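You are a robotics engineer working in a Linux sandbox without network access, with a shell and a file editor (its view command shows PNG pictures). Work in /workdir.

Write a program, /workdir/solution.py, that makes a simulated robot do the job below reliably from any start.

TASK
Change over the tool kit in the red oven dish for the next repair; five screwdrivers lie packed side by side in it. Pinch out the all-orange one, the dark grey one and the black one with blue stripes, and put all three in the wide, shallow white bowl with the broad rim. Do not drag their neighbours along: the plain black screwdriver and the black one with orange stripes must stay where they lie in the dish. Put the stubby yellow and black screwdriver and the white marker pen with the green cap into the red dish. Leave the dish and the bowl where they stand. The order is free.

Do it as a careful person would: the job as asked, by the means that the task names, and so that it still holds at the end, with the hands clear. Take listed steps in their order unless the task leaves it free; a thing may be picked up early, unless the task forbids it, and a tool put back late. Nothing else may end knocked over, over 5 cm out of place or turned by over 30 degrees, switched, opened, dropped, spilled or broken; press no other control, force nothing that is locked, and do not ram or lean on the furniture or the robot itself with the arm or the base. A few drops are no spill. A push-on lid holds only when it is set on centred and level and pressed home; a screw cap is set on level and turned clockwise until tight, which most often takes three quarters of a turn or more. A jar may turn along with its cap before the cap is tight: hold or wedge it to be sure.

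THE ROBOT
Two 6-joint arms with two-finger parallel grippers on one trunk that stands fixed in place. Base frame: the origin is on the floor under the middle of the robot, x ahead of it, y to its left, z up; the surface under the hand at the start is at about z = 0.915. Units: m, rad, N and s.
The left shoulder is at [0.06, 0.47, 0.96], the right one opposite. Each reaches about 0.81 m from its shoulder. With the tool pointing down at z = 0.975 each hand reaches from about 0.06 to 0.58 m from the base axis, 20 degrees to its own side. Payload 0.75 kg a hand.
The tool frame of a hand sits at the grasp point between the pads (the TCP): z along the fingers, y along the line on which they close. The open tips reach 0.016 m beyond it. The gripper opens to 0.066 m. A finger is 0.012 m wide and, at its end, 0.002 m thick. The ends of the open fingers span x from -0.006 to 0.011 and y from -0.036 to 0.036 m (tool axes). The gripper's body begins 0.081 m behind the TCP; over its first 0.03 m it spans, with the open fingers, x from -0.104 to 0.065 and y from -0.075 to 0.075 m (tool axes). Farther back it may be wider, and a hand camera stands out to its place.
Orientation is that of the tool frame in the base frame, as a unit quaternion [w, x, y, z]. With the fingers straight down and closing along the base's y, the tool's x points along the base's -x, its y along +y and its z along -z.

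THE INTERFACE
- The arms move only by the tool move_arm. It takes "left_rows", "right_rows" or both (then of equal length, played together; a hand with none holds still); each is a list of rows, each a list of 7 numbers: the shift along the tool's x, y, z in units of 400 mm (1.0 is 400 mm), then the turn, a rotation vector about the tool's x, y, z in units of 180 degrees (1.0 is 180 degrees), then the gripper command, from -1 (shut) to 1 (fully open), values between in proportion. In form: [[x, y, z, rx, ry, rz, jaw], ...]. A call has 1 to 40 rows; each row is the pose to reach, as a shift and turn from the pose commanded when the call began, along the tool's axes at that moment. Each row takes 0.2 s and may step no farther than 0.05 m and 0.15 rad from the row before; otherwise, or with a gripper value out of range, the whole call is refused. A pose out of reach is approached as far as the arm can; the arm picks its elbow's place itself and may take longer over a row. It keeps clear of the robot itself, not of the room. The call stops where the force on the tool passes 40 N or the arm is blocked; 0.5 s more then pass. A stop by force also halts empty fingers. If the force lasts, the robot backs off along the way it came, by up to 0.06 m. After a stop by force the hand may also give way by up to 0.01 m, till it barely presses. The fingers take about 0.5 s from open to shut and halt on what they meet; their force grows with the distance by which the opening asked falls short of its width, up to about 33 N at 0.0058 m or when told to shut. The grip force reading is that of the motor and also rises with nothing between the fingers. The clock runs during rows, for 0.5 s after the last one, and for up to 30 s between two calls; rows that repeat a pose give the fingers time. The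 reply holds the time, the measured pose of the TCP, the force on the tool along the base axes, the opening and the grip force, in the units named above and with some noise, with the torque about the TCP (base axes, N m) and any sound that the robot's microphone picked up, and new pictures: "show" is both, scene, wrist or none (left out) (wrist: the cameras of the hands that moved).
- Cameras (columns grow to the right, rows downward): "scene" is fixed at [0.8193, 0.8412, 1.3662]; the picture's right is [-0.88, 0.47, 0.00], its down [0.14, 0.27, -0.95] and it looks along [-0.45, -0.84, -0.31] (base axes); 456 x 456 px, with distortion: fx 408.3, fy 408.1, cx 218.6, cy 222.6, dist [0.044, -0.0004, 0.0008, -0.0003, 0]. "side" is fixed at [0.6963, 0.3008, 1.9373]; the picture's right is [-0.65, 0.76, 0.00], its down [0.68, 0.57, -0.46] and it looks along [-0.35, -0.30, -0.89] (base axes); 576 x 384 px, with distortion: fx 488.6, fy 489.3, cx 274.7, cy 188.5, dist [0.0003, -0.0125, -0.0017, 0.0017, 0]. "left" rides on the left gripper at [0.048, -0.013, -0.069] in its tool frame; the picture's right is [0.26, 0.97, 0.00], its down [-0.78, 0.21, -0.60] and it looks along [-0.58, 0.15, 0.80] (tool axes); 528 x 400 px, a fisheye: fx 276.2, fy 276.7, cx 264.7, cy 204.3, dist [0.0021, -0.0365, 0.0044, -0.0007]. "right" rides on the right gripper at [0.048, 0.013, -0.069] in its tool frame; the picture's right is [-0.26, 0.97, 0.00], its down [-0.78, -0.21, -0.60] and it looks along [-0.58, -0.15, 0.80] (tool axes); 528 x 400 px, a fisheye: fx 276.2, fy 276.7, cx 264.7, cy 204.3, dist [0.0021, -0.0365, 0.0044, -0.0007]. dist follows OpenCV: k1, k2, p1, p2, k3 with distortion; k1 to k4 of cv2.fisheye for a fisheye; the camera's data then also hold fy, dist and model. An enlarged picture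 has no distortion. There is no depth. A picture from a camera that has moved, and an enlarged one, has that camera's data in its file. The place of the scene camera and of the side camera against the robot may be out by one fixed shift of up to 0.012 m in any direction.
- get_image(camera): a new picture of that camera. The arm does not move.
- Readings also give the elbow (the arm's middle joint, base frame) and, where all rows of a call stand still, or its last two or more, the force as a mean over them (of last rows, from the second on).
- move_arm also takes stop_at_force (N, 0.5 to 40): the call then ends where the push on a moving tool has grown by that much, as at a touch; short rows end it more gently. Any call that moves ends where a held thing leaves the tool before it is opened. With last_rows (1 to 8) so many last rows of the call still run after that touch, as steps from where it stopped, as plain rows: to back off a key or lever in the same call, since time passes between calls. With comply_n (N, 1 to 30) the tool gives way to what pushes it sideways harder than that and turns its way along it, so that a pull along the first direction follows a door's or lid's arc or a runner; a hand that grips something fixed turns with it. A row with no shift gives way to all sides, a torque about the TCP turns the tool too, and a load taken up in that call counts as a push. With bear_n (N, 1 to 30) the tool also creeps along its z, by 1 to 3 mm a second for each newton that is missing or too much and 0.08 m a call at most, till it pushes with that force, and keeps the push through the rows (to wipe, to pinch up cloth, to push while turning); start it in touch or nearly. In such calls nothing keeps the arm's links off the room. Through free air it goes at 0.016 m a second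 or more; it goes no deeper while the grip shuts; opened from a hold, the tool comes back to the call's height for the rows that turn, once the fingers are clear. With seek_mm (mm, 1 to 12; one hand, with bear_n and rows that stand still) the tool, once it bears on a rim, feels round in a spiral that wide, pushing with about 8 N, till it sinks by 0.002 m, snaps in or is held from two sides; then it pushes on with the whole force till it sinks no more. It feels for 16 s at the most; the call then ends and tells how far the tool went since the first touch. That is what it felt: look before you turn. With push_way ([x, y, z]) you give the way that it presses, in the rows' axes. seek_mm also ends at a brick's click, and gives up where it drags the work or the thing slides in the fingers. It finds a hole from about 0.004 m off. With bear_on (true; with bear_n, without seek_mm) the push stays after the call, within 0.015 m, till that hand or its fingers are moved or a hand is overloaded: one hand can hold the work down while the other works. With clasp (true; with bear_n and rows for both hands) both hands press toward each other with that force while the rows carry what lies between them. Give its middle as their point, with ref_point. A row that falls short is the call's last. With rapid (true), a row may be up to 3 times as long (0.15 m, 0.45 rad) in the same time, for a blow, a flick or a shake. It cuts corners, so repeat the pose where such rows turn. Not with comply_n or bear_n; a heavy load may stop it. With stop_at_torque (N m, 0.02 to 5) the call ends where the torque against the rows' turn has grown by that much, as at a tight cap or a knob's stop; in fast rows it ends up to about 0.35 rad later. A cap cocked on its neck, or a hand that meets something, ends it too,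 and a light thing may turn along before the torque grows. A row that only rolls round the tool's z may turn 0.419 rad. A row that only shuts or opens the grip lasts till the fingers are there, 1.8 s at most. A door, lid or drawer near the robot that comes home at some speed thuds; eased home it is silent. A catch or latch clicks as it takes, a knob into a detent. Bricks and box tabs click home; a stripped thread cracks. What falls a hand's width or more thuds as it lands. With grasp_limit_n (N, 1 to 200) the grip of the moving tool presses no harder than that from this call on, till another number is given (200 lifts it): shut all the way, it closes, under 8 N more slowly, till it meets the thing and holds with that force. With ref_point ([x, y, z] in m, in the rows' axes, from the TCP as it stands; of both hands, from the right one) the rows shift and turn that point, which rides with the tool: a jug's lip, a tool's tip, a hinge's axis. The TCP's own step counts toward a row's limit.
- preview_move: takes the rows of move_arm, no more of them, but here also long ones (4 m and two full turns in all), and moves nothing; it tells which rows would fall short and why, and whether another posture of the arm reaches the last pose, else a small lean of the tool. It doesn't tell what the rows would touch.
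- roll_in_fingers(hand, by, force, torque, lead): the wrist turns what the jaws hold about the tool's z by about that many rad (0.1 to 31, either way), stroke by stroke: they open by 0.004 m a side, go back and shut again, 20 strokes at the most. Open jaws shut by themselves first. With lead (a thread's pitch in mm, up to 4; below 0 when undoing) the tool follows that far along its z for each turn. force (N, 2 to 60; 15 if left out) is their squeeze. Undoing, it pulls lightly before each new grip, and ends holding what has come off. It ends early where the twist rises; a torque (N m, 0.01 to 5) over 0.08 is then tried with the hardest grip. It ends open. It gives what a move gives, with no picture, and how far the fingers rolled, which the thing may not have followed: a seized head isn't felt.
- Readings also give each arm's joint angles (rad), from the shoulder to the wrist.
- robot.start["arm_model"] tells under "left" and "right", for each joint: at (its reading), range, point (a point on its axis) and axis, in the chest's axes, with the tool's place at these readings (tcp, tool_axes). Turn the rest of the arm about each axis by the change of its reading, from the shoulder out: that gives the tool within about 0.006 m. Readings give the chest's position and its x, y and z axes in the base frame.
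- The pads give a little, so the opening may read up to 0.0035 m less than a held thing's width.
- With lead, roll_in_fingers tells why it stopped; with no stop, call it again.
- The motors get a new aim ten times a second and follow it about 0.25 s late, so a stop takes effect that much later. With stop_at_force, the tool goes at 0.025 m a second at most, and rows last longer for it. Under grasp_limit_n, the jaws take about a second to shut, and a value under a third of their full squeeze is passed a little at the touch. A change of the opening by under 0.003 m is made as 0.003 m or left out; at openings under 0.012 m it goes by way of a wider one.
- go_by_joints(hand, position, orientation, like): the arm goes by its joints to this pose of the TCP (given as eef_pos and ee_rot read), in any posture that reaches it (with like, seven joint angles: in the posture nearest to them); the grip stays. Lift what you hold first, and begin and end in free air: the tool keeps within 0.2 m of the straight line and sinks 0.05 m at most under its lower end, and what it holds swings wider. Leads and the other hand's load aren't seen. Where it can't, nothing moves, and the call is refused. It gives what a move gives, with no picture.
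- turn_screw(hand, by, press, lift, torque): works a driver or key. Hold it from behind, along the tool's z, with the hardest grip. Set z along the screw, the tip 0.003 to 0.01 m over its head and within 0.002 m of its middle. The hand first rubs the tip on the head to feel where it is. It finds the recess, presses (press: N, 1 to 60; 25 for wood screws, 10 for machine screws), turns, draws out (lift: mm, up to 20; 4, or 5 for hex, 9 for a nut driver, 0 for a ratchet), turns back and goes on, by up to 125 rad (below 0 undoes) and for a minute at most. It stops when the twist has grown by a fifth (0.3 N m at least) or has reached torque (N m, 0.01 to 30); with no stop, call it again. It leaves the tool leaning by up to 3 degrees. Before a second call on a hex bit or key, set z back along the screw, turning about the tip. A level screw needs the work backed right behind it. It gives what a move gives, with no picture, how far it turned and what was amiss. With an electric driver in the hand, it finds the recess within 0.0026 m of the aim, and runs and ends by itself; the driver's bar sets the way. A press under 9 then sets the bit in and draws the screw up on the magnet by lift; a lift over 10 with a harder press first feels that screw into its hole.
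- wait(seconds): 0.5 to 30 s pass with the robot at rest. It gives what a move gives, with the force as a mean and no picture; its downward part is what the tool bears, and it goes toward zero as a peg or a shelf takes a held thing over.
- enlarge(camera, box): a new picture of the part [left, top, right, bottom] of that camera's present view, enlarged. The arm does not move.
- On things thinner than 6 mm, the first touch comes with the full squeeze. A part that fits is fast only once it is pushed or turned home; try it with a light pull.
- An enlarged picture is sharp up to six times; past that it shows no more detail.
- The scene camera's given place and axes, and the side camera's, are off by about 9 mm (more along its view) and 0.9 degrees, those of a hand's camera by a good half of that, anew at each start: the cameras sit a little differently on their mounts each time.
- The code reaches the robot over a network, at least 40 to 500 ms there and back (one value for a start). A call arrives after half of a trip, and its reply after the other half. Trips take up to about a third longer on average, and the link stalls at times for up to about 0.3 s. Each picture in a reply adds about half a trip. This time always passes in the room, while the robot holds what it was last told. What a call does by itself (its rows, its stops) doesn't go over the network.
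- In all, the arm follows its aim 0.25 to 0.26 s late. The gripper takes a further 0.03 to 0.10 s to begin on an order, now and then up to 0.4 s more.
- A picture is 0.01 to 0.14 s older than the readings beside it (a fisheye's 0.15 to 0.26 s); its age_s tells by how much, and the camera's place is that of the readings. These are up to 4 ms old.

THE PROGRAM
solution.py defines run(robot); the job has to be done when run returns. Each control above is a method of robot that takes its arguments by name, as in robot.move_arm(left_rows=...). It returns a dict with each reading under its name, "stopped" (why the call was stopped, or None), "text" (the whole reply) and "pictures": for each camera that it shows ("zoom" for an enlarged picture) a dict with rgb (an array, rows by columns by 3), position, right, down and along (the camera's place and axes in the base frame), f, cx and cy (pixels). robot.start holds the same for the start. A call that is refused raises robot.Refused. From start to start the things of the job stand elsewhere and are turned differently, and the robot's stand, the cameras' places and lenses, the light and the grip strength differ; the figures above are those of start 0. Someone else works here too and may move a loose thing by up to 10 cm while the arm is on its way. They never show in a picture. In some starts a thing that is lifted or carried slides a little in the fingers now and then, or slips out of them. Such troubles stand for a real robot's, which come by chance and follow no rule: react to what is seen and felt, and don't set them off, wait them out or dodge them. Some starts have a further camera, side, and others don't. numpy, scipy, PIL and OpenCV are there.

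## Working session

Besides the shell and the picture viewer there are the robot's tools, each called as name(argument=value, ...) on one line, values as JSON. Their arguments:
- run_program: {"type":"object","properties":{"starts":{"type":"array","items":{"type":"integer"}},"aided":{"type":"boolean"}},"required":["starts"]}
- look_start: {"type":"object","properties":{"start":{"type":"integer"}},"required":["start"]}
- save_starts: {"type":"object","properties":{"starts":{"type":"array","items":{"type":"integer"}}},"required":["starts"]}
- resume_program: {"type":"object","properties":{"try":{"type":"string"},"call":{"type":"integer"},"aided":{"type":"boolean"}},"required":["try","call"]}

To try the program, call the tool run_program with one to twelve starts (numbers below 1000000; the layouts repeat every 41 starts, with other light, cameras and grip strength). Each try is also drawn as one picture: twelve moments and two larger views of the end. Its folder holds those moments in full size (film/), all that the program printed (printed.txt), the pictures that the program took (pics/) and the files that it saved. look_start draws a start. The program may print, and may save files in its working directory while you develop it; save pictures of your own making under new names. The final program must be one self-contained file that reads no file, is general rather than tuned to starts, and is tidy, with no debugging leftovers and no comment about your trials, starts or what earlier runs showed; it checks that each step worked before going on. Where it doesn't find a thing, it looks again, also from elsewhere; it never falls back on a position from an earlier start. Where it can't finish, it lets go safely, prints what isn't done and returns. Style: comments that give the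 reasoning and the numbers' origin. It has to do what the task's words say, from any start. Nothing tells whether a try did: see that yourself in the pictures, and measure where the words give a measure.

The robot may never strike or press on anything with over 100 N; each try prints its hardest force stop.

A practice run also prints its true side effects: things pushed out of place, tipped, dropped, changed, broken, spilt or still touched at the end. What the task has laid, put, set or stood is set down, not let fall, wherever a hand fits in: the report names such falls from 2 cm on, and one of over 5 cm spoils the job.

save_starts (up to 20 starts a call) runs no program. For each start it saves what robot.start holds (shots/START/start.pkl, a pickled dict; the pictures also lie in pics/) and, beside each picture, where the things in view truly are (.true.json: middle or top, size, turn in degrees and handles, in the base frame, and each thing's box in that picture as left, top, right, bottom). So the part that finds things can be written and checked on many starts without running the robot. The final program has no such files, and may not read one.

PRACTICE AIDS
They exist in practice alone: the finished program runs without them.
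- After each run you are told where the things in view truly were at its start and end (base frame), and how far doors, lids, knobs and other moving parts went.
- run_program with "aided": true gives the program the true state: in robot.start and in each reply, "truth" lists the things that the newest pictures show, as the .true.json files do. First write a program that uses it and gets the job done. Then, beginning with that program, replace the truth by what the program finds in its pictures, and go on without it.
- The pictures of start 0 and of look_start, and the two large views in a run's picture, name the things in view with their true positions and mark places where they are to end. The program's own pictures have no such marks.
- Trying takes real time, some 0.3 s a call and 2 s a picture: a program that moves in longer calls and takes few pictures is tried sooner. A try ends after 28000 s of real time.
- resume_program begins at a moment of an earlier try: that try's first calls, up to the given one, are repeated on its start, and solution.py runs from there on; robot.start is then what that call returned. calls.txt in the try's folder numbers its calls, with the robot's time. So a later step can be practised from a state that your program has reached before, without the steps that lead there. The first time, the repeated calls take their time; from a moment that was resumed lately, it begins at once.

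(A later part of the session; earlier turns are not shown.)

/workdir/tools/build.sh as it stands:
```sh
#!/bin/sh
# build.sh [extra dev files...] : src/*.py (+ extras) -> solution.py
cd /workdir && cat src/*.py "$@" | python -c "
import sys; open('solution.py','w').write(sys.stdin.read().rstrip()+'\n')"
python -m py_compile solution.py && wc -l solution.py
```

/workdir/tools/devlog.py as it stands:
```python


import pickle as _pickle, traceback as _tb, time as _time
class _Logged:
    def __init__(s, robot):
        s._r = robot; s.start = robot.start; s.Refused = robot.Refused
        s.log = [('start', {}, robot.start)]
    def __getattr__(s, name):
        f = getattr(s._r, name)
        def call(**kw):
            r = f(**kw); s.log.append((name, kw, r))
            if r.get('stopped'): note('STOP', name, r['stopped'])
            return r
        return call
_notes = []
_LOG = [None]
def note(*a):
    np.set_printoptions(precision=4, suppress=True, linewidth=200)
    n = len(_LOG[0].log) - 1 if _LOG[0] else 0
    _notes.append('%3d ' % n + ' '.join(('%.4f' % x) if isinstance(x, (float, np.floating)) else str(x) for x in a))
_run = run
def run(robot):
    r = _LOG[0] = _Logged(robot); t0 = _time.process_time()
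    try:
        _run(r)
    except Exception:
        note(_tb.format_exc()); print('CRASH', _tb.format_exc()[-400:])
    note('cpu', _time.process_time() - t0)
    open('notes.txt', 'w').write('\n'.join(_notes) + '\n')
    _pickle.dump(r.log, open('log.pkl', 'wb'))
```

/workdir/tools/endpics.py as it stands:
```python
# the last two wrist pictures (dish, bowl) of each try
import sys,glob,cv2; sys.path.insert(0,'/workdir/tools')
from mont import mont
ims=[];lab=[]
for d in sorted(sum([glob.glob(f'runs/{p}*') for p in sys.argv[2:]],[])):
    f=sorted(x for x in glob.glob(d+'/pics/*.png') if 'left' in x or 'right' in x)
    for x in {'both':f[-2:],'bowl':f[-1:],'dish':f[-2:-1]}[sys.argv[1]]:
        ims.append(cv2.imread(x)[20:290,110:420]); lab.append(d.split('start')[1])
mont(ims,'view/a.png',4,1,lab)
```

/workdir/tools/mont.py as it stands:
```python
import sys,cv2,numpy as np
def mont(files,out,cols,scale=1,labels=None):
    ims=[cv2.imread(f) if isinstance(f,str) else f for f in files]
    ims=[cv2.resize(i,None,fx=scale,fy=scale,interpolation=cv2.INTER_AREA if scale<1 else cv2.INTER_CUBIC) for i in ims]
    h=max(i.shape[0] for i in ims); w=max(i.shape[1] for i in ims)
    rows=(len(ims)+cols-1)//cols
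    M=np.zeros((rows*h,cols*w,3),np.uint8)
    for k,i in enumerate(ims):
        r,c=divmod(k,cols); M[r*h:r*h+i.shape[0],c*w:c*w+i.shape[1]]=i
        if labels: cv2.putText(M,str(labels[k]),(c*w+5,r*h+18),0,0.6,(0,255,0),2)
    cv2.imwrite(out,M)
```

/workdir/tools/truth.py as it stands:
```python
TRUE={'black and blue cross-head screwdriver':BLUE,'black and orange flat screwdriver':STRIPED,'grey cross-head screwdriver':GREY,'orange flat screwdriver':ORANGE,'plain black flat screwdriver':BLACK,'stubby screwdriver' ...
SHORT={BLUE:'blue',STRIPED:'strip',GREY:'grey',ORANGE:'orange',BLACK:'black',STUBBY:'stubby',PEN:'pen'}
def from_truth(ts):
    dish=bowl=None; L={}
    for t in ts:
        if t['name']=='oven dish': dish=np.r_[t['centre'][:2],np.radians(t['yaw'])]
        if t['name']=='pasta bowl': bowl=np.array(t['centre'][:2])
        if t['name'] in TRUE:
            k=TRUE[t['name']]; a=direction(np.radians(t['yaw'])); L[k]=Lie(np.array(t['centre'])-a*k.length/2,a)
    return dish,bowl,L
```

run_program(starts=[410,411,412,413,414,415,416,417,418,419,420,421])

```text
start 410: the program ran to its end; ended at 271 s after 140 calls; force stops 0; side effects: none; picture: runs/028_start410/film.png
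truly, at the start (base frame, m): grey cross-head screwdriver middle [0.432, -0.07, 0.936], turned -90.0 degrees; pasta bowl middle [0.67, -0.08, 0.937], turned -90.0 degrees; black and blue cross-head screwdriver middle [0.5, -0.08, 0.937], turned -90.0 degrees; orange flat screwdriver middle [0.397, -0.065, 0.935], turned -90.0 degrees; stubby screwdriver middle [0.589, -0.304, 0.931], turned 156.0 degrees; oven dish middle [0.43, -0.08, 0.945], turned -90.0 degrees; marker pen middle [0.357, 0.218, 0.924], turned 66.0 degrees; plain black flat screwdriver middle [0.362, -0.07, 0.936], turned -90.0 degrees; black and orange flat screwdriver middle [0.466, -0.078, 0.935], turned -90.0 degrees; long cross-head screwdriver middle [0.578, 0.563, 0.928], turned -87.0 degrees; probe thermometer middle [0.625, 0.555, 0.923], turned -90.0 degrees
truly, at the end (base frame, m): grey cross-head screwdriver middle [0.628, -0.107, 0.952], turned -118.0 degrees; pasta bowl middle [0.67, -0.082, 0.937], turned -92.0 degrees; black and blue cross-head screwdriver middle [0.65, -0.132, 0.954], turned -118.0 degrees; orange flat screwdriver middle [0.684, -0.129, 0.95], turned -118.0 degrees; stubby screwdriver middle [0.406, -0.141, 0.935], turned -101.0 degrees; oven dish middle [0.431, -0.08, 0.945], turned -90.0 degrees; marker pen middle [0.432, -0.027, 0.93], turned -75.0 degrees; long cross-head screwdriver middle [0.578, 0.563, 0.928], turned -87.0 degrees
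truly, parts that move: centre right drawer slides from 0 (shut) to 420 (open) mm: 0 at the start, 0 to 0 on the way, 0 at the end; multimeter dial turns from -60 (shut) to 60 (open) degrees: -60 at the start, -60 to -60 on the way, -60 at the end; centre left drawer slides from 0 (shut) to 420 (open) mm: 0 at the start, 0 to 0 on the way, 0 at the end

start 411: the program ran to its end; ended at 283 s after 134 calls; force stops 0; side effects: none; picture: runs/028_start411/film.png
truly, at the start (base frame, m): grey cross-head screwdriver middle [0.382, -0.02, 0.936], turned -90.0 degrees; pasta bowl middle [0.62, -0.03, 0.937], turned -90.0 degrees; black and blue cross-head screwdriver middle [0.45, -0.03, 0.937], turned -90.0 degrees; orange flat screwdriver middle [0.347, -0.015, 0.935], turned -90.0 degrees; stubby screwdriver middle [0.548, -0.272, 0.931], turned -163.0 degrees; oven dish middle [0.38, -0.03, 0.945], turned -90.0 degrees; marker pen middle [0.377, 0.315, 0.924], turned 47.0 degrees; plain black flat screwdriver middle [0.312, -0.02, 0.936], turned -90.0 degrees; black and orange flat screwdriver middle [0.416, -0.028, 0.935], turned -90.0 degrees; multimeter dial middle [0.579, 0.27, 0.95], turned to -60.0 degrees (shut -60.0, open 60.0); red probe middle [0.589, 0.195, 0.921], turned -180.0 degrees; multimeter middle [0.6, 0.27, 0.93], turned -90.0 degrees; centre right drawer middle [0.437, -0.191, 0.752], slid to 0.0 (shut 0.0, open 0.42)
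truly, at the end (base frame, m): grey cross-head screwdriver middle [0.595, -0.071, 0.952], turned -93.0 degrees; pasta bowl middle [0.62, -0.03, 0.937], turned -90.0 degrees; black and blue cross-head screwdriver middle [0.623, -0.083, 0.954], turned -101.0 degrees; orange flat screwdriver middle [0.568, -0.036, 0.959], turned -110.0 degrees; stubby screwdriver middle [0.372, -0.094, 0.935], turned -91.0 degrees; oven dish middle [0.38, -0.03, 0.945], turned -90.0 degrees; marker pen middle [0.364, 0.017, 0.93], turned 60.0 degrees; multimeter dial middle [0.579, 0.27, 0.95], turned to -60.0 degrees (shut -60.0, open 60.0); black probe middle [0.589, 0.345, 0.921], turned 180.0 degrees; long cross-head screwdriver middle [0.528, 0.613, 0.928], turned -87.0 degrees; multimeter middle [0.6, 0.27, 0.93], turned -90.0 degrees
truly, parts that move: multimeter dial turns from -60 (shut) to 60 (open) degrees: -60 at the start, -60 to -60 on the way, -60 at the end; centre right drawer slides from 0 (shut) to 420 (open) mm: 0 at the start, 0 to 0 on the way, 0 at the end

start 412: the program ran to its end; ended at 484 s after 237 calls; force stops 2, the hardest at 46 N; side effects: none; picture: runs/028_start412/film.png
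truly, at the start (base frame, m): grey cross-head screwdriver middle [0.382, -0.07, 0.936], turned -90.0 degrees; pasta bowl middle [0.63, -0.078, 0.937], turned 173.0 degrees; black and blue cross-head screwdriver middle [0.45, -0.08, 0.937], turned -90.0 degrees; orange flat screwdriver middle [0.347, -0.065, 0.935], turned -90.0 degrees; stubby screwdriver middle [0.626, -0.257, 0.931], turned 42.0 degrees; oven dish middle [0.38, -0.08, 0.945], turned -90.0 degrees; marker pen middle [0.399, 0.136, 0.924], turned 171.0 degrees; plain black flat screwdriver middle [0.312, -0.07, 0.936], turned -90.0 degrees; black and orange flat screwdriver middle [0.416, -0.078, 0.935], turned -90.0 degrees; long cross-head screwdriver middle [0.528, 0.563, 0.928], turned -87.0 degrees; probe thermometer middle [0.575, 0.555, 0.923], turned -90.0 degrees; black probe middle [0.589, 0.295, 0.921], turned 180.0 degrees; multimeter dial middle [0.579, 0.22, 0.95], turned to -60.0 degrees (shut -60.0, open 60.0)
truly, at the end (base frame, m): grey cross-head screwdriver middle [0.559, -0.062, 0.966], turned 83.0 degrees; pasta bowl middle [0.614, -0.06, 0.937], turned -163.0 degrees; black and blue cross-head screwdriver middle [0.638, -0.114, 0.955], turned -50.0 degrees; orange flat screwdriver middle [0.584, -0.026, 0.961], turned 168.0 degrees; stubby screwdriver middle [0.36, -0.142, 0.935], turned -61.0 degrees; oven dish middle [0.38, -0.08, 0.945], turned -90.0 degrees; marker pen middle [0.443, -0.031, 0.931], turned 91.0 degrees; long cross-head screwdriver middle [0.528, 0.563, 0.928], turned -87.0 degrees; multimeter dial middle [0.579, 0.22, 0.95], turned to -60.0 degrees (shut -60.0, open 60.0); black probe middle [0.589, 0.295, 0.921], turned 180.0 degrees; probe thermometer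 middle [0.575, 0.555, 0.923], turned -90.0 degrees
truly, parts that move: multimeter dial turns from -60 (shut) to 60 (open) degrees: -60 at the start, -60 to -60 on the way, -60 at the end
Setback: the fingers missed the black screwdriver with blue stripes.
Setback: the fingers missed the black screwdriver with blue stripes.
Setback: the fingers missed the black screwdriver with blue stripes.
Setback: the right hand did not get to its place.
Setback: the right hand did not get to its place.
Setback: the right hand did not get to its place.
Setback: the right hand did not get to its place.
Setback: the dark grey screwdriver slipped out.

start 413: the program ran to its end; ended at 361 s after 161 calls; force stops 0; side effects: none; picture: runs/028_start413/film.png
truly, at the start (base frame, m): grey cross-head screwdriver middle [0.432, -0.07, 0.936], turned -90.0 degrees; pasta bowl middle [0.67, -0.08, 0.937], turned -90.0 degrees; black and blue cross-head screwdriver middle [0.5, -0.08, 0.937], turned -90.0 degrees; orange flat screwdriver middle [0.397, -0.065, 0.935], turned -90.0 degrees; stubby screwdriver middle [0.672, -0.263, 0.931], turned -46.0 degrees; oven dish middle [0.43, -0.08, 0.945], turned -90.0 degrees; marker pen middle [0.336, 0.26, 0.924], turned -156.0 degrees; plain black flat screwdriver middle [0.362, -0.07, 0.936], turned -90.0 degrees; black and orange flat screwdriver middle [0.466, -0.078, 0.935], turned -90.0 degrees; multimeter dial middle [0.629, 0.22, 0.95], turned to -60.0 degrees (shut -60.0, open 60.0)
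truly, at the end (base frame, m): grey cross-head screwdriver middle [0.619, -0.106, 0.953], turned -121.0 degrees; pasta bowl middle [0.669, -0.081, 0.937], turned -90.0 degrees; black and blue cross-head screwdriver middle [0.642, -0.128, 0.954], turned -119.0 degrees; orange flat screwdriver middle [0.681, -0.12, 0.949], turned -118.0 degrees; stubby screwdriver middle [0.406, -0.122, 0.935], turned 100.0 degrees; oven dish middle [0.43, -0.08, 0.945], turned -90.0 degrees; marker pen middle [0.43, -0.031, 0.93], turned -75.0 degrees; long cross-head screwdriver middle [0.578, 0.563, 0.928], turned -87.0 degrees
truly, parts that move: multimeter dial turns from -60 (shut) to 60 (open) degrees: -60 at the start, -60 to -60 on the way, -60 at the end; centre right drawer slides from 0 (shut) to 420 (open) mm: 0 at the start, 0 to 0 on the way, 0 at the end; centre left drawer slides from 0 (shut) to 420 (open) mm: 0 at the start, 0 to 0 on the way, 0 at the end
Setback: the stubby screwdriver slipped out.

start 414: the program ran to its end; ended at 279 s after 135 calls; force stops 0; side effects: none; picture: runs/028_start414/film.png
truly, at the start (base frame, m): grey cross-head screwdriver middle [0.382, -0.07, 0.936], turned -90.0 degrees; pasta bowl middle [0.649, -0.069, 0.937], turned 179.0 degrees; black and blue cross-head screwdriver middle [0.45, -0.08, 0.937], turned -90.0 degrees; orange flat screwdriver middle [0.347, -0.065, 0.935], turned -90.0 degrees; stubby screwdriver middle [0.644, -0.27, 0.931], turned -101.0 degrees; oven dish middle [0.38, -0.08, 0.945], turned -90.0 degrees; marker pen middle [0.412, 0.139, 0.924], turned 11.0 degrees; plain black flat screwdriver middle [0.312, -0.07, 0.936], turned -90.0 degrees; black and orange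 flat screwdriver middle [0.416, -0.078, 0.935], turned -90.0 degrees; multimeter dial middle [0.579, 0.22, 0.95], turned to -60.0 degrees (shut -60.0, open 60.0); red probe middle [0.589, 0.145, 0.921], turned -180.0 degrees; multimeter middle [0.6, 0.22, 0.93], turned -90.0 degrees; centre left drawer middle [0.437, 0.182, 0.752], slid to 0.0 (shut 0.0, open 0.42); black probe middle [0.589, 0.295, 0.921], turned 180.0 degrees
truly, at the end (base frame, m): grey cross-head screwdriver middle [0.605, -0.084, 0.951], turned 177.0 degrees; pasta bowl middle [0.647, -0.069, 0.937], turned 180.0 degrees; black and blue cross-head screwdriver middle [0.595, -0.052, 0.954], turned 177.0 degrees; orange flat screwdriver middle [0.625, -0.111, 0.956], turned -179.0 degrees; stubby screwdriver middle [0.361, -0.141, 0.935], turned 105.0 degrees; oven dish middle [0.38, -0.08, 0.945], turned -90.0 degrees; marker pen middle [0.381, -0.033, 0.93], turned 90.0 degrees; long cross-head screwdriver middle [0.528, 0.563, 0.928], turned -87.0 degrees; multimeter dial middle [0.579, 0.22, 0.95], turned to -60.0 degrees (shut -60.0, open 60.0); black probe middle [0.589, 0.295, 0.921], turned 180.0 degrees; probe thermometer middle [0.575, 0.555, 0.923], turned -90.0 degrees; multimeter middle [0.6, 0.22, 0.93], turned -90.0 degrees
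truly, parts that move: multimeter dial turns from -60 (shut) to 60 (open) degrees: -60 at the start, -60 to -60 on the way, -60 at the end; centre left drawer slides from 0 (shut) to 420 (open) mm: 0 at the start, 0 to 0 on the way, 0 at the end; centre right drawer slides from 0 (shut) to 420 (open) mm: 0 at the start, 0 to 0 on the way, 0 at the end

start 415: the program ran to its end; ended at 328 s after 143 calls; force stops 0; side effects: none; picture: runs/028_start415/film.png
truly, at the start (base frame, m): grey cross-head screwdriver middle [0.382, -0.02, 0.936], turned -90.0 degrees; pasta bowl middle [0.659, -0.043, 0.937], turned -177.0 degrees; black and blue cross-head screwdriver middle [0.45, -0.03, 0.937], turned -90.0 degrees; orange flat screwdriver middle [0.347, -0.015, 0.935], turned -90.0 degrees; stubby screwdriver middle [0.482, -0.251, 0.931], turned 179.0 degrees; oven dish middle [0.38, -0.03, 0.945], turned -90.0 degrees; marker pen middle [0.387, 0.29, 0.924], turned -164.0 degrees; plain black flat screwdriver middle [0.312, -0.02, 0.936], turned -90.0 degrees; black and orange flat screwdriver middle [0.416, -0.028, 0.935], turned -90.0 degrees; multimeter dial middle [0.579, 0.27, 0.95], turned to -60.0 degrees (shut -60.0, open 60.0); red probe middle [0.589, 0.195, 0.921], turned -180.0 degrees; multimeter middle [0.6, 0.27, 0.93], turned -90.0 degrees; centre right drawer middle [0.437, -0.191, 0.752], slid to 0.0 (shut 0.0, open 0.42)
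truly, at the end (base frame, m): grey cross-head screwdriver middle [0.618, -0.057, 0.951], turned 180.0 degrees; pasta bowl middle [0.658, -0.043, 0.937], turned -177.0 degrees; black and blue cross-head screwdriver middle [0.605, -0.027, 0.954], turned -179.0 degrees; orange flat screwdriver middle [0.631, -0.084, 0.954], turned -179.0 degrees; stubby screwdriver middle [0.349, -0.095, 0.935], turned -91.0 degrees; oven dish middle [0.38, -0.03, 0.945], turned -90.0 degrees; marker pen middle [0.369, 0.03, 0.93], turned 105.0 degrees; multimeter dial middle [0.579, 0.27, 0.95], turned to -60.0 degrees (shut -60.0, open 60.0); long cross-head screwdriver middle [0.528, 0.613, 0.928], turned -87.0 degrees; multimeter middle [0.6, 0.27, 0.93], turned -90.0 degrees; probe thermometer middle [0.575, 0.605, 0.923], turned -90.0 degrees
truly, parts that move: multimeter dial turns from -60 (shut) to 60 (open) degrees: -60 at the start, -60 to -60 on the way, -60 at the end; centre right drawer slides from 0 (shut) to 420 (open) mm: 0 at the start, 0 to 0 on the way, 0 at the end

start 416: the program ran to its end; ended at 236 s after 133 calls; force stops 1, the hardest at 42 N; side effects: none; picture: runs/028_start416/film.png
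truly, at the start (base frame, m): grey cross-head screwdriver middle [0.432, -0.07, 0.936], turned -90.0 degrees; pasta bowl middle [0.67, -0.08, 0.937], turned -90.0 degrees; black and blue cross-head screwdriver middle [0.5, -0.08, 0.937], turned -90.0 degrees; orange flat screwdriver middle [0.397, -0.065, 0.935], turned -90.0 degrees; stubby screwdriver middle [0.558, -0.312, 0.931], turned -150.0 degrees; oven dish middle [0.43, -0.08, 0.945], turned -90.0 degrees; marker pen middle [0.341, 0.211, 0.924], turned -130.0 degrees; plain black flat screwdriver middle [0.362, -0.07, 0.936], turned -90.0 degrees; black and orange flat screwdriver middle [0.466, -0.078, 0.935], turned -90.0 degrees; long cross-head screwdriver middle [0.578, 0.563, 0.928], turned -87.0 degrees; probe thermometer middle [0.625, 0.555, 0.923], turned -90.0 degrees
truly, at the end (base frame, m): grey cross-head screwdriver middle [0.632, -0.114, 0.952], turned -108.0 degrees; pasta bowl middle [0.67, -0.08, 0.937], turned -90.0 degrees; black and blue cross-head screwdriver middle [0.657, -0.133, 0.954], turned -107.0 degrees; orange flat screwdriver middle [0.692, -0.125, 0.95], turned -106.0 degrees; stubby screwdriver middle [0.424, -0.146, 0.935], turned -101.0 degrees; oven dish middle [0.43, -0.08, 0.945], turned -90.0 degrees; marker pen middle [0.403, -0.034, 0.93], turned -105.0 degrees; long cross-head screwdriver middle [0.578, 0.563, 0.928], turned -87.0 degrees
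truly, parts that move: centre right drawer slides from 0 (shut) to 420 (open) mm: 0 at the start, 0 to 0 on the way, 0 at the end; multimeter dial turns from -60 (shut) to 60 (open) degrees: -60 at the start, -60 to -60 on the way, -60 at the end; centre left drawer slides from 0 (shut) to 420 (open) mm: 0 at the start, 0 to 0 on the way, 0 at the end

start 417: the program ran to its end; ended at 281 s after 143 calls; force stops 1, the hardest at 40 N; side effects: none; picture: runs/028_start417/film.png
truly, at the start (base frame, m): grey cross-head screwdriver middle [0.382, -0.12, 0.936], turned -90.0 degrees; pasta bowl middle [0.719, -0.167, 0.937], turned 173.0 degrees; black and blue cross-head screwdriver middle [0.45, -0.13, 0.937], turned -90.0 degrees; orange flat screwdriver middle [0.347, -0.115, 0.935], turned -90.0 degrees; stubby screwdriver middle [0.616, -0.35, 0.931], turned -130.0 degrees; oven dish middle [0.38, -0.13, 0.945], turned -90.0 degrees; marker pen middle [0.447, 0.138, 0.924], turned 94.0 degrees; plain black flat screwdriver middle [0.312, -0.12, 0.936], turned -90.0 degrees; black and orange flat screwdriver middle [0.416, -0.128, 0.935], turned -90.0 degrees; long cross-head screwdriver middle [0.528, 0.513, 0.928], turned -87.0 degrees; probe thermometer middle [0.575, 0.505, 0.923], turned -90.0 degrees; black probe middle [0.589, 0.245, 0.921], turned 180.0 degrees; teaspoon middle [0.56, 0.72, 0.922], turned -2.0 degrees
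truly, at the end (base frame, m): grey cross-head screwdriver middle [0.676, -0.188, 0.952], turned 180.0 degrees; pasta bowl middle [0.716, -0.165, 0.937], turned 178.0 degrees; black and blue cross-head screwdriver middle [0.663, -0.158, 0.954], turned 180.0 degrees; orange flat screwdriver middle [0.682, -0.126, 0.951], turned 177.0 degrees; stubby screwdriver middle [0.387, -0.192, 0.935], turned -89.0 degrees; oven dish middle [0.38, -0.13, 0.945], turned -90.0 degrees; marker pen middle [0.368, -0.083, 0.93], turned 75.0 degrees; long cross-head screwdriver middle [0.528, 0.513, 0.928], turned -87.0 degrees; probe thermometer middle [0.575, 0.505, 0.923], turned -90.0 degrees; plain black flat screwdriver middle [0.32, -0.12, 0.934], turned -90.0 degrees; black and orange flat screwdriver middle [0.422, -0.127, 0.933], turned -89.0 degrees; black probe middle [0.589, 0.245, 0.921], turned 180.0 degrees
truly, parts that move: multimeter dial turns from -60 (shut) to 60 (open) degrees: -60 at the start, -60 to -60 on the way, -60 at the end

start 418: the program ran to its end; ended at 317 s after 163 calls; force stops 7, the hardest at 40 N; side effects: none; picture: runs/028_start418/film.png
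truly, at the start (base frame, m): grey cross-head screwdriver middle [0.432, -0.07, 0.936], turned -90.0 degrees; pasta bowl middle [0.67, -0.08, 0.937], turned -90.0 degrees; black and blue cross-head screwdriver middle [0.5, -0.08, 0.937], turned -90.0 degrees; orange flat screwdriver middle [0.397, -0.065, 0.935], turned -90.0 degrees; stubby screwdriver middle [0.652, -0.276, 0.931], turned -53.0 degrees; oven dish middle [0.43, -0.08, 0.945], turned -90.0 degrees; marker pen middle [0.298, 0.218, 0.924], turned 98.0 degrees; plain black flat screwdriver middle [0.362, -0.07, 0.936], turned -90.0 degrees; black and orange flat screwdriver middle [0.466, -0.078, 0.935], turned -90.0 degrees; multimeter dial middle [0.629, 0.22, 0.95], turned to -60.0 degrees (shut -60.0, open 60.0); red probe middle [0.639, 0.145, 0.921], turned -180.0 degrees
truly, at the end (base frame, m): grey cross-head screwdriver middle [0.643, -0.115, 0.951], turned -123.0 degrees; pasta bowl middle [0.669, -0.08, 0.937], turned -89.0 degrees; black and blue cross-head screwdriver middle [0.665, -0.146, 0.956], turned -119.0 degrees; orange flat screwdriver middle [0.627, -0.09, 0.949], turned -123.0 degrees; stubby screwdriver middle [0.409, -0.121, 0.935], turned 104.0 degrees; oven dish middle [0.43, -0.08, 0.945], turned -90.0 degrees; marker pen middle [0.418, -0.028, 0.93], turned 105.0 degrees; long cross-head screwdriver middle [0.578, 0.563, 0.928], turned -87.0 degrees
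truly, parts that move: multimeter dial turns from -60 (shut) to 60 (open) degrees: -60 at the start, -60 to -60 on the way, -60 at the end; centre right drawer slides from 0 (shut) to 420 (open) mm: 0 at the start, 0 to 0 on the way, 0 at the end; centre left drawer slides from 0 (shut) to 420 (open) mm: 0 at the start, 0 to 0 on the way, 0 at the end
Setback: the fingers missed the black screwdriver with blue stripes.
Setback: the right hand did not get to its place.
Setback: the right hand did not get to its place.
Setback: the stubby screwdriver slipped out.

start 419: the program ran to its end; ended at 256 s after 130 calls; force stops 0; side effects: none; picture: runs/028_start419/film.png
truly, at the start (base frame, m): grey cross-head screwdriver middle [0.382, -0.02, 0.936], turned -90.0 degrees; pasta bowl middle [0.62, -0.03, 0.937], turned -90.0 degrees; black and blue cross-head screwdriver middle [0.45, -0.03, 0.937], turned -90.0 degrees; orange flat screwdriver middle [0.347, -0.015, 0.935], turned -90.0 degrees; stubby screwdriver middle [0.618, -0.215, 0.931], turned -171.0 degrees; oven dish middle [0.38, -0.03, 0.945], turned -90.0 degrees; marker pen middle [0.33, 0.249, 0.924], turned 106.0 degrees; plain black flat screwdriver middle [0.312, -0.02, 0.936], turned -90.0 degrees; black and orange flat screwdriver middle [0.416, -0.028, 0.935], turned -90.0 degrees; multimeter dial middle [0.579, 0.27, 0.95], turned to -60.0 degrees (shut -60.0, open 60.0); red probe middle [0.589, 0.195, 0.921], turned -180.0 degrees; multimeter middle [0.6, 0.27, 0.93], turned -90.0 degrees
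truly, at the end (base frame, m): grey cross-head screwdriver middle [0.572, -0.069, 0.958], turned -107.0 degrees; pasta bowl middle [0.619, -0.031, 0.937], turned -90.0 degrees; black and blue cross-head screwdriver middle [0.6, -0.077, 0.953], turned -111.0 degrees; orange flat screwdriver middle [0.634, -0.074, 0.949], turned -111.0 degrees; stubby screwdriver middle [0.356, -0.09, 0.935], turned 109.0 degrees; oven dish middle [0.38, -0.03, 0.945], turned -90.0 degrees; marker pen middle [0.384, 0.019, 0.93], turned 90.0 degrees; multimeter dial middle [0.579, 0.27, 0.95], turned to -60.0 degrees (shut -60.0, open 60.0); long cross-head screwdriver middle [0.528, 0.613, 0.928], turned -87.0 degrees; multimeter middle [0.6, 0.27, 0.93], turned -90.0 degrees; probe thermometer middle [0.575, 0.605, 0.923], turned -90.0 degrees
truly, parts that move: multimeter dial turns from -60 (shut) to 60 (open) degrees: -60 at the start, -60 to -60 on the way, -60 at the end; centre right drawer slides from 0 (shut) to 420 (open) mm: 0 at the start, 0 to 0 on the way, 0 at the end; centre left drawer slides from 0 (shut) to 420 (open) mm: 0 at the start, 0 to 0 on the way, 0 at the end

start 420: the program ran to its end; ended at 342 s after 152 calls; force stops 0; side effects: none; picture: runs/028_start420/film.png
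truly, at the start (base frame, m): grey cross-head screwdriver middle [0.382, -0.12, 0.936], turned -90.0 degrees; pasta bowl middle [0.641, -0.147, 0.937], turned 84.0 degrees; black and blue cross-head screwdriver middle [0.45, -0.13, 0.937], turned -90.0 degrees; orange flat screwdriver middle [0.347, -0.115, 0.935], turned -90.0 degrees; stubby screwdriver middle [0.646, -0.365, 0.931], turned -94.0 degrees; oven dish middle [0.38, -0.13, 0.945], turned -90.0 degrees; marker pen middle [0.326, 0.199, 0.924], turned -4.0 degrees; plain black flat screwdriver middle [0.312, -0.12, 0.936], turned -90.0 degrees; black and orange flat screwdriver middle [0.416, -0.128, 0.935], turned -90.0 degrees; long cross-head screwdriver middle [0.528, 0.513, 0.928], turned -87.0 degrees; probe thermometer middle [0.575, 0.505, 0.923], turned -90.0 degrees; black probe middle [0.589, 0.245, 0.921], turned 180.0 degrees; teaspoon middle [0.56, 0.72, 0.922], turned -2.0 degrees; centre right drawer middle [0.437, -0.291, 0.752], slid to 0.0 (shut 0.0, open 0.42)
truly, at the end (base frame, m): grey cross-head screwdriver middle [0.596, -0.167, 0.952], turned 173.0 degrees; pasta bowl middle [0.641, -0.147, 0.937], turned 84.0 degrees; black and blue cross-head screwdriver middle [0.59, -0.137, 0.954], turned 173.0 degrees; orange flat screwdriver middle [0.606, -0.109, 0.95], turned 173.0 degrees; stubby screwdriver middle [0.359, -0.19, 0.935], turned 93.0 degrees; oven dish middle [0.38, -0.13, 0.945], turned -90.0 degrees; marker pen middle [0.364, -0.079, 0.93], turned -90.0 degrees; long cross-head screwdriver middle [0.528, 0.513, 0.928], turned -87.0 degrees; plain black flat screwdriver middle [0.305, -0.12, 0.934], turned -90.0 degrees; probe thermometer middle [0.575, 0.505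, 0.923], turned -90.0 degrees; black and orange flat screwdriver middle [0.409, -0.128, 0.933], turned -90.0 degrees
truly, parts that move: centre right drawer slides from 0 (shut) to 420 (open) mm: 0 at the start, 0 to 0 on the way, 0 at the end; multimeter dial turns from -60 (shut) to 60 (open) degrees: -60 at the start, -60 to -60 on the way, -60 at the end

start 421: the program ran to its end; ended at 254 s after 129 calls; force stops 0; side effects: none; picture: runs/028_start421/film.png
truly, at the start (base frame, m): grey cross-head screwdriver middle [0.432, -0.07, 0.936], turned -90.0 degrees; pasta bowl middle [0.67, -0.08, 0.937], turned -90.0 degrees; black and blue cross-head screwdriver middle [0.5, -0.08, 0.937], turned -90.0 degrees; orange flat screwdriver middle [0.397, -0.065, 0.935], turned -90.0 degrees; stubby screwdriver middle [0.635, -0.269, 0.931], turned 6.0 degrees; oven dish middle [0.43, -0.08, 0.945], turned -90.0 degrees; marker pen middle [0.325, 0.181, 0.924], turned -50.0 degrees; plain black flat screwdriver middle [0.362, -0.07, 0.936], turned -90.0 degrees; black and orange flat screwdriver middle [0.466, -0.078, 0.935], turned -90.0 degrees; multimeter dial middle [0.629, 0.22, 0.95], turned to -60.0 degrees (shut -60.0, open 60.0); red probe middle [0.639, 0.145, 0.921], turned -180.0 degrees
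truly, at the end (base frame, m): grey cross-head screwdriver middle [0.627, -0.097, 0.952], turned -127.0 degrees; pasta bowl middle [0.67, -0.08, 0.937], turned -90.0 degrees; black and blue cross-head screwdriver middle [0.646, -0.122, 0.953], turned -128.0 degrees; orange flat screwdriver middle [0.676, -0.131, 0.951], turned -128.0 degrees; stubby screwdriver middle [0.418, -0.12, 0.935], turned 106.0 degrees; oven dish middle [0.43, -0.08, 0.945], turned -90.0 degrees; marker pen middle [0.43, -0.033, 0.93], turned 105.0 degrees
truly, parts that move: multimeter dial turns from -60 (shut) to 60 (open) degrees: -60 at the start, -60 to -60 on the way, -60 at the end; centre right drawer slides from 0 (shut) to 420 (open) mm: 0 at the start, 0 to 0 on the way, 0 at the end; centre left drawer slides from 0 (shut) to 420 (open) mm: 0 at the start, 0 to 0 on the way, 0 at the end
```

```bash
cd /workdir && python tools/endpics.py both 028; cp view/a.png view/b.png; tools/build.sh tools/truth.py tools/watch.py tools/devlog.py
```

```text
1885 solution.py
```

View /workdir/view/b.png

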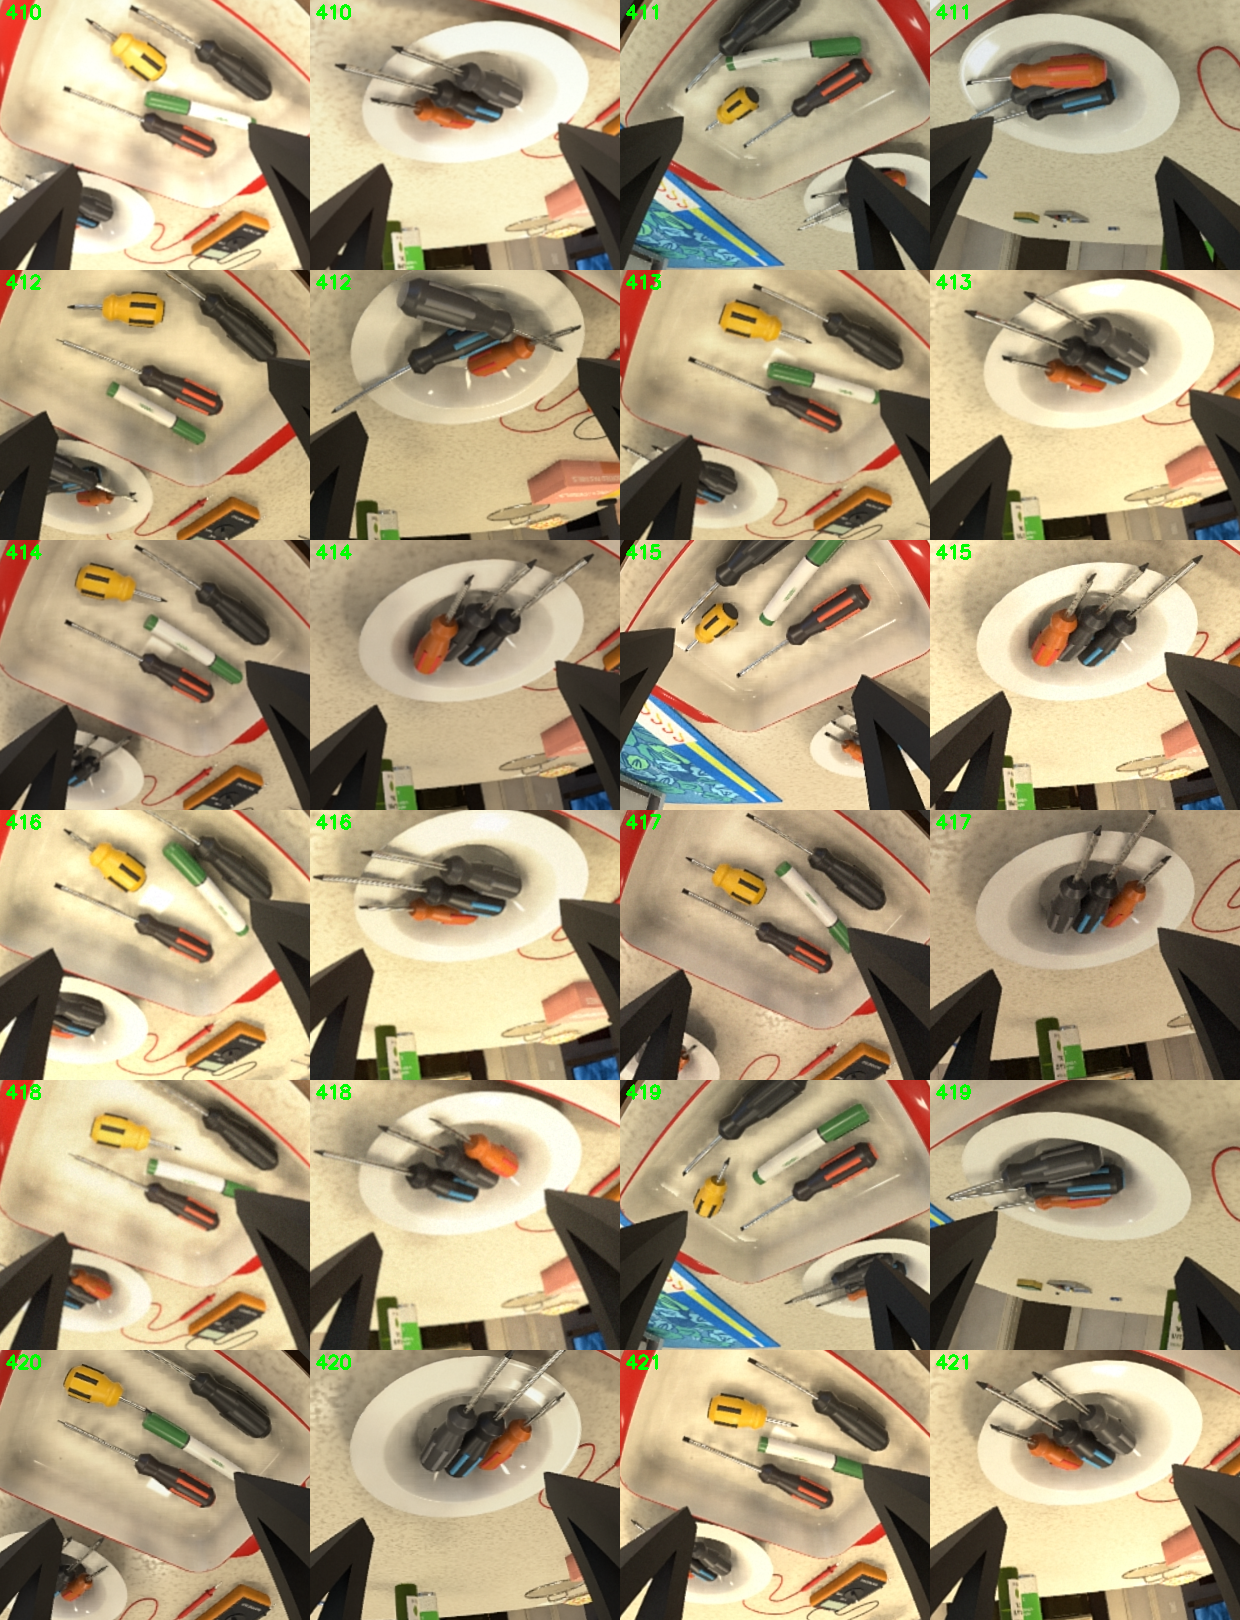

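View /workdir/runs/028_start412/film.png

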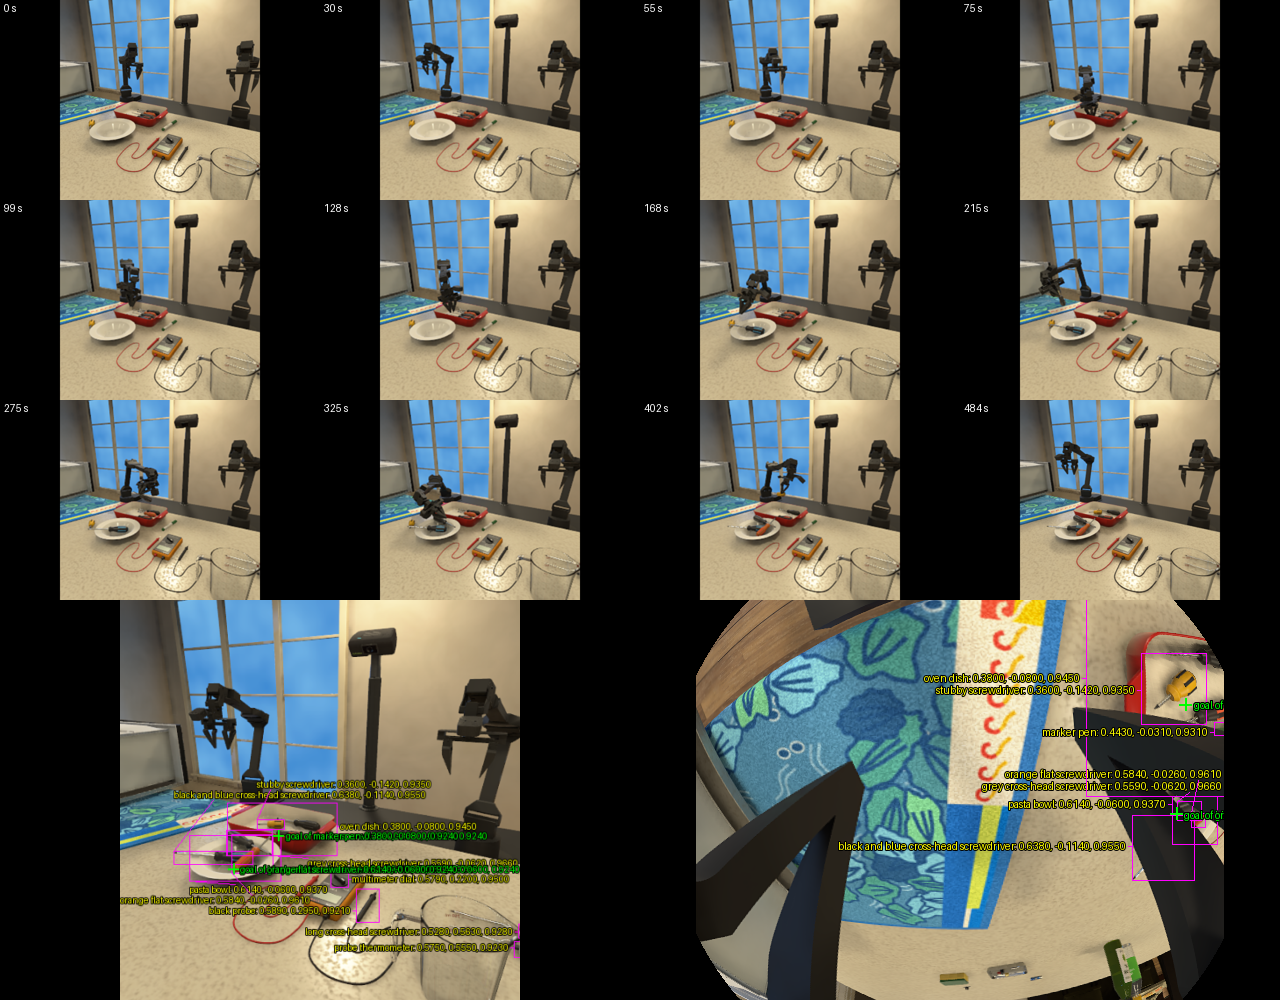

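run_program(starts=[412,418], aided=true)

```text
start 412: the program ran to its end; ended at 336 s after 161 calls; force stops 0; side effects: none; picture: runs/029_start412/film.png
truly, at the start (base frame, m): grey cross-head screwdriver middle [0.382, -0.07, 0.936], turned -90.0 degrees; pasta bowl middle [0.63, -0.078, 0.937], turned 173.0 degrees; black and blue cross-head screwdriver middle [0.45, -0.08, 0.937], turned -90.0 degrees; orange flat screwdriver middle [0.347, -0.065, 0.935], turned -90.0 degrees; stubby screwdriver middle [0.626, -0.257, 0.931], turned 42.0 degrees; oven dish middle [0.38, -0.08, 0.945], turned -90.0 degrees; marker pen middle [0.399, 0.136, 0.924], turned 171.0 degrees; plain black flat screwdriver middle [0.312, -0.07, 0.936], turned -90.0 degrees; black and orange flat screwdriver middle [0.416, -0.078, 0.935], turned -90.0 degrees; long cross-head screwdriver middle [0.528, 0.563, 0.928], turned -87.0 degrees; probe thermometer middle [0.575, 0.555, 0.923], turned -90.0 degrees; black probe middle [0.589, 0.295, 0.921], turned 180.0 degrees; multimeter dial middle [0.579, 0.22, 0.95], turned to -60.0 degrees (shut -60.0, open 60.0)
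truly, at the end (base frame, m): grey cross-head screwdriver middle [0.58, -0.105, 0.953], turned 174.0 degrees; pasta bowl middle [0.63, -0.078, 0.937], turned 173.0 degrees; black and blue cross-head screwdriver middle [0.572, -0.074, 0.958], turned 174.0 degrees; orange flat screwdriver middle [0.564, -0.048, 0.966], turned -170.0 degrees; stubby screwdriver middle [0.361, -0.121, 0.935], turned 102.0 degrees; oven dish middle [0.38, -0.08, 0.945], turned -90.0 degrees; marker pen middle [0.342, -0.03, 0.93], turned -105.0 degrees; long cross-head screwdriver middle [0.528, 0.563, 0.928], turned -87.0 degrees; multimeter dial middle [0.579, 0.22, 0.95], turned to -60.0 degrees (shut -60.0, open 60.0); black probe middle [0.589, 0.295, 0.921], turned 180.0 degrees; probe thermometer middle [0.575, 0.555, 0.923], turned -90.0 degrees; multimeter middle [0.6, 0.22, 0.93], turned -90.0 degrees
truly, parts that move: multimeter dial turns from -60 (shut) to 60 (open) degrees: -60 at the start, -60 to -60 on the way, -60 at the end

start 418: the program ran to its end; ended at 314 s after 152 calls; force stops 5, the hardest at 40 N; side effects: none; picture: runs/029_start418/film.png
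truly, at the start (base frame, m): grey cross-head screwdriver middle [0.432, -0.07, 0.936], turned -90.0 degrees; pasta bowl middle [0.67, -0.08, 0.937], turned -90.0 degrees; black and blue cross-head screwdriver middle [0.5, -0.08, 0.937], turned -90.0 degrees; orange flat screwdriver middle [0.397, -0.065, 0.935], turned -90.0 degrees; stubby screwdriver middle [0.652, -0.276, 0.931], turned -53.0 degrees; oven dish middle [0.43, -0.08, 0.945], turned -90.0 degrees; marker pen middle [0.298, 0.218, 0.924], turned 98.0 degrees; plain black flat screwdriver middle [0.362, -0.07, 0.936], turned -90.0 degrees; black and orange flat screwdriver middle [0.466, -0.078, 0.935], turned -90.0 degrees; multimeter dial middle [0.629, 0.22, 0.95], turned to -60.0 degrees (shut -60.0, open 60.0); red probe middle [0.639, 0.145, 0.921], turned -180.0 degrees
truly, at the end (base frame, m): grey cross-head screwdriver middle [0.637, -0.112, 0.951], turned -127.0 degrees; pasta bowl middle [0.67, -0.082, 0.937], turned -93.0 degrees; black and blue cross-head screwdriver middle [0.654, -0.139, 0.955], turned -126.0 degrees; orange flat screwdriver middle [0.621, -0.088, 0.951], turned -127.0 degrees; stubby screwdriver middle [0.415, -0.143, 0.935], turned -75.0 degrees; oven dish middle [0.43, -0.08, 0.945], turned -90.0 degrees; marker pen middle [0.393, -0.03, 0.93], turned -104.0 degrees; long cross-head screwdriver middle [0.578, 0.563, 0.928], turned -87.0 degrees
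truly, parts that move: multimeter dial turns from -60 (shut) to 60 (open) degrees: -60 at the start, -60 to -60 on the way, -60 at the end; centre right drawer slides from 0 (shut) to 420 (open) mm: 0 at the start, 0 to 0 on the way, 0 at the end; centre left drawer slides from 0 (shut) to 420 (open) mm: 0 at the start, 0 to 0 on the way, 0 at the end
```

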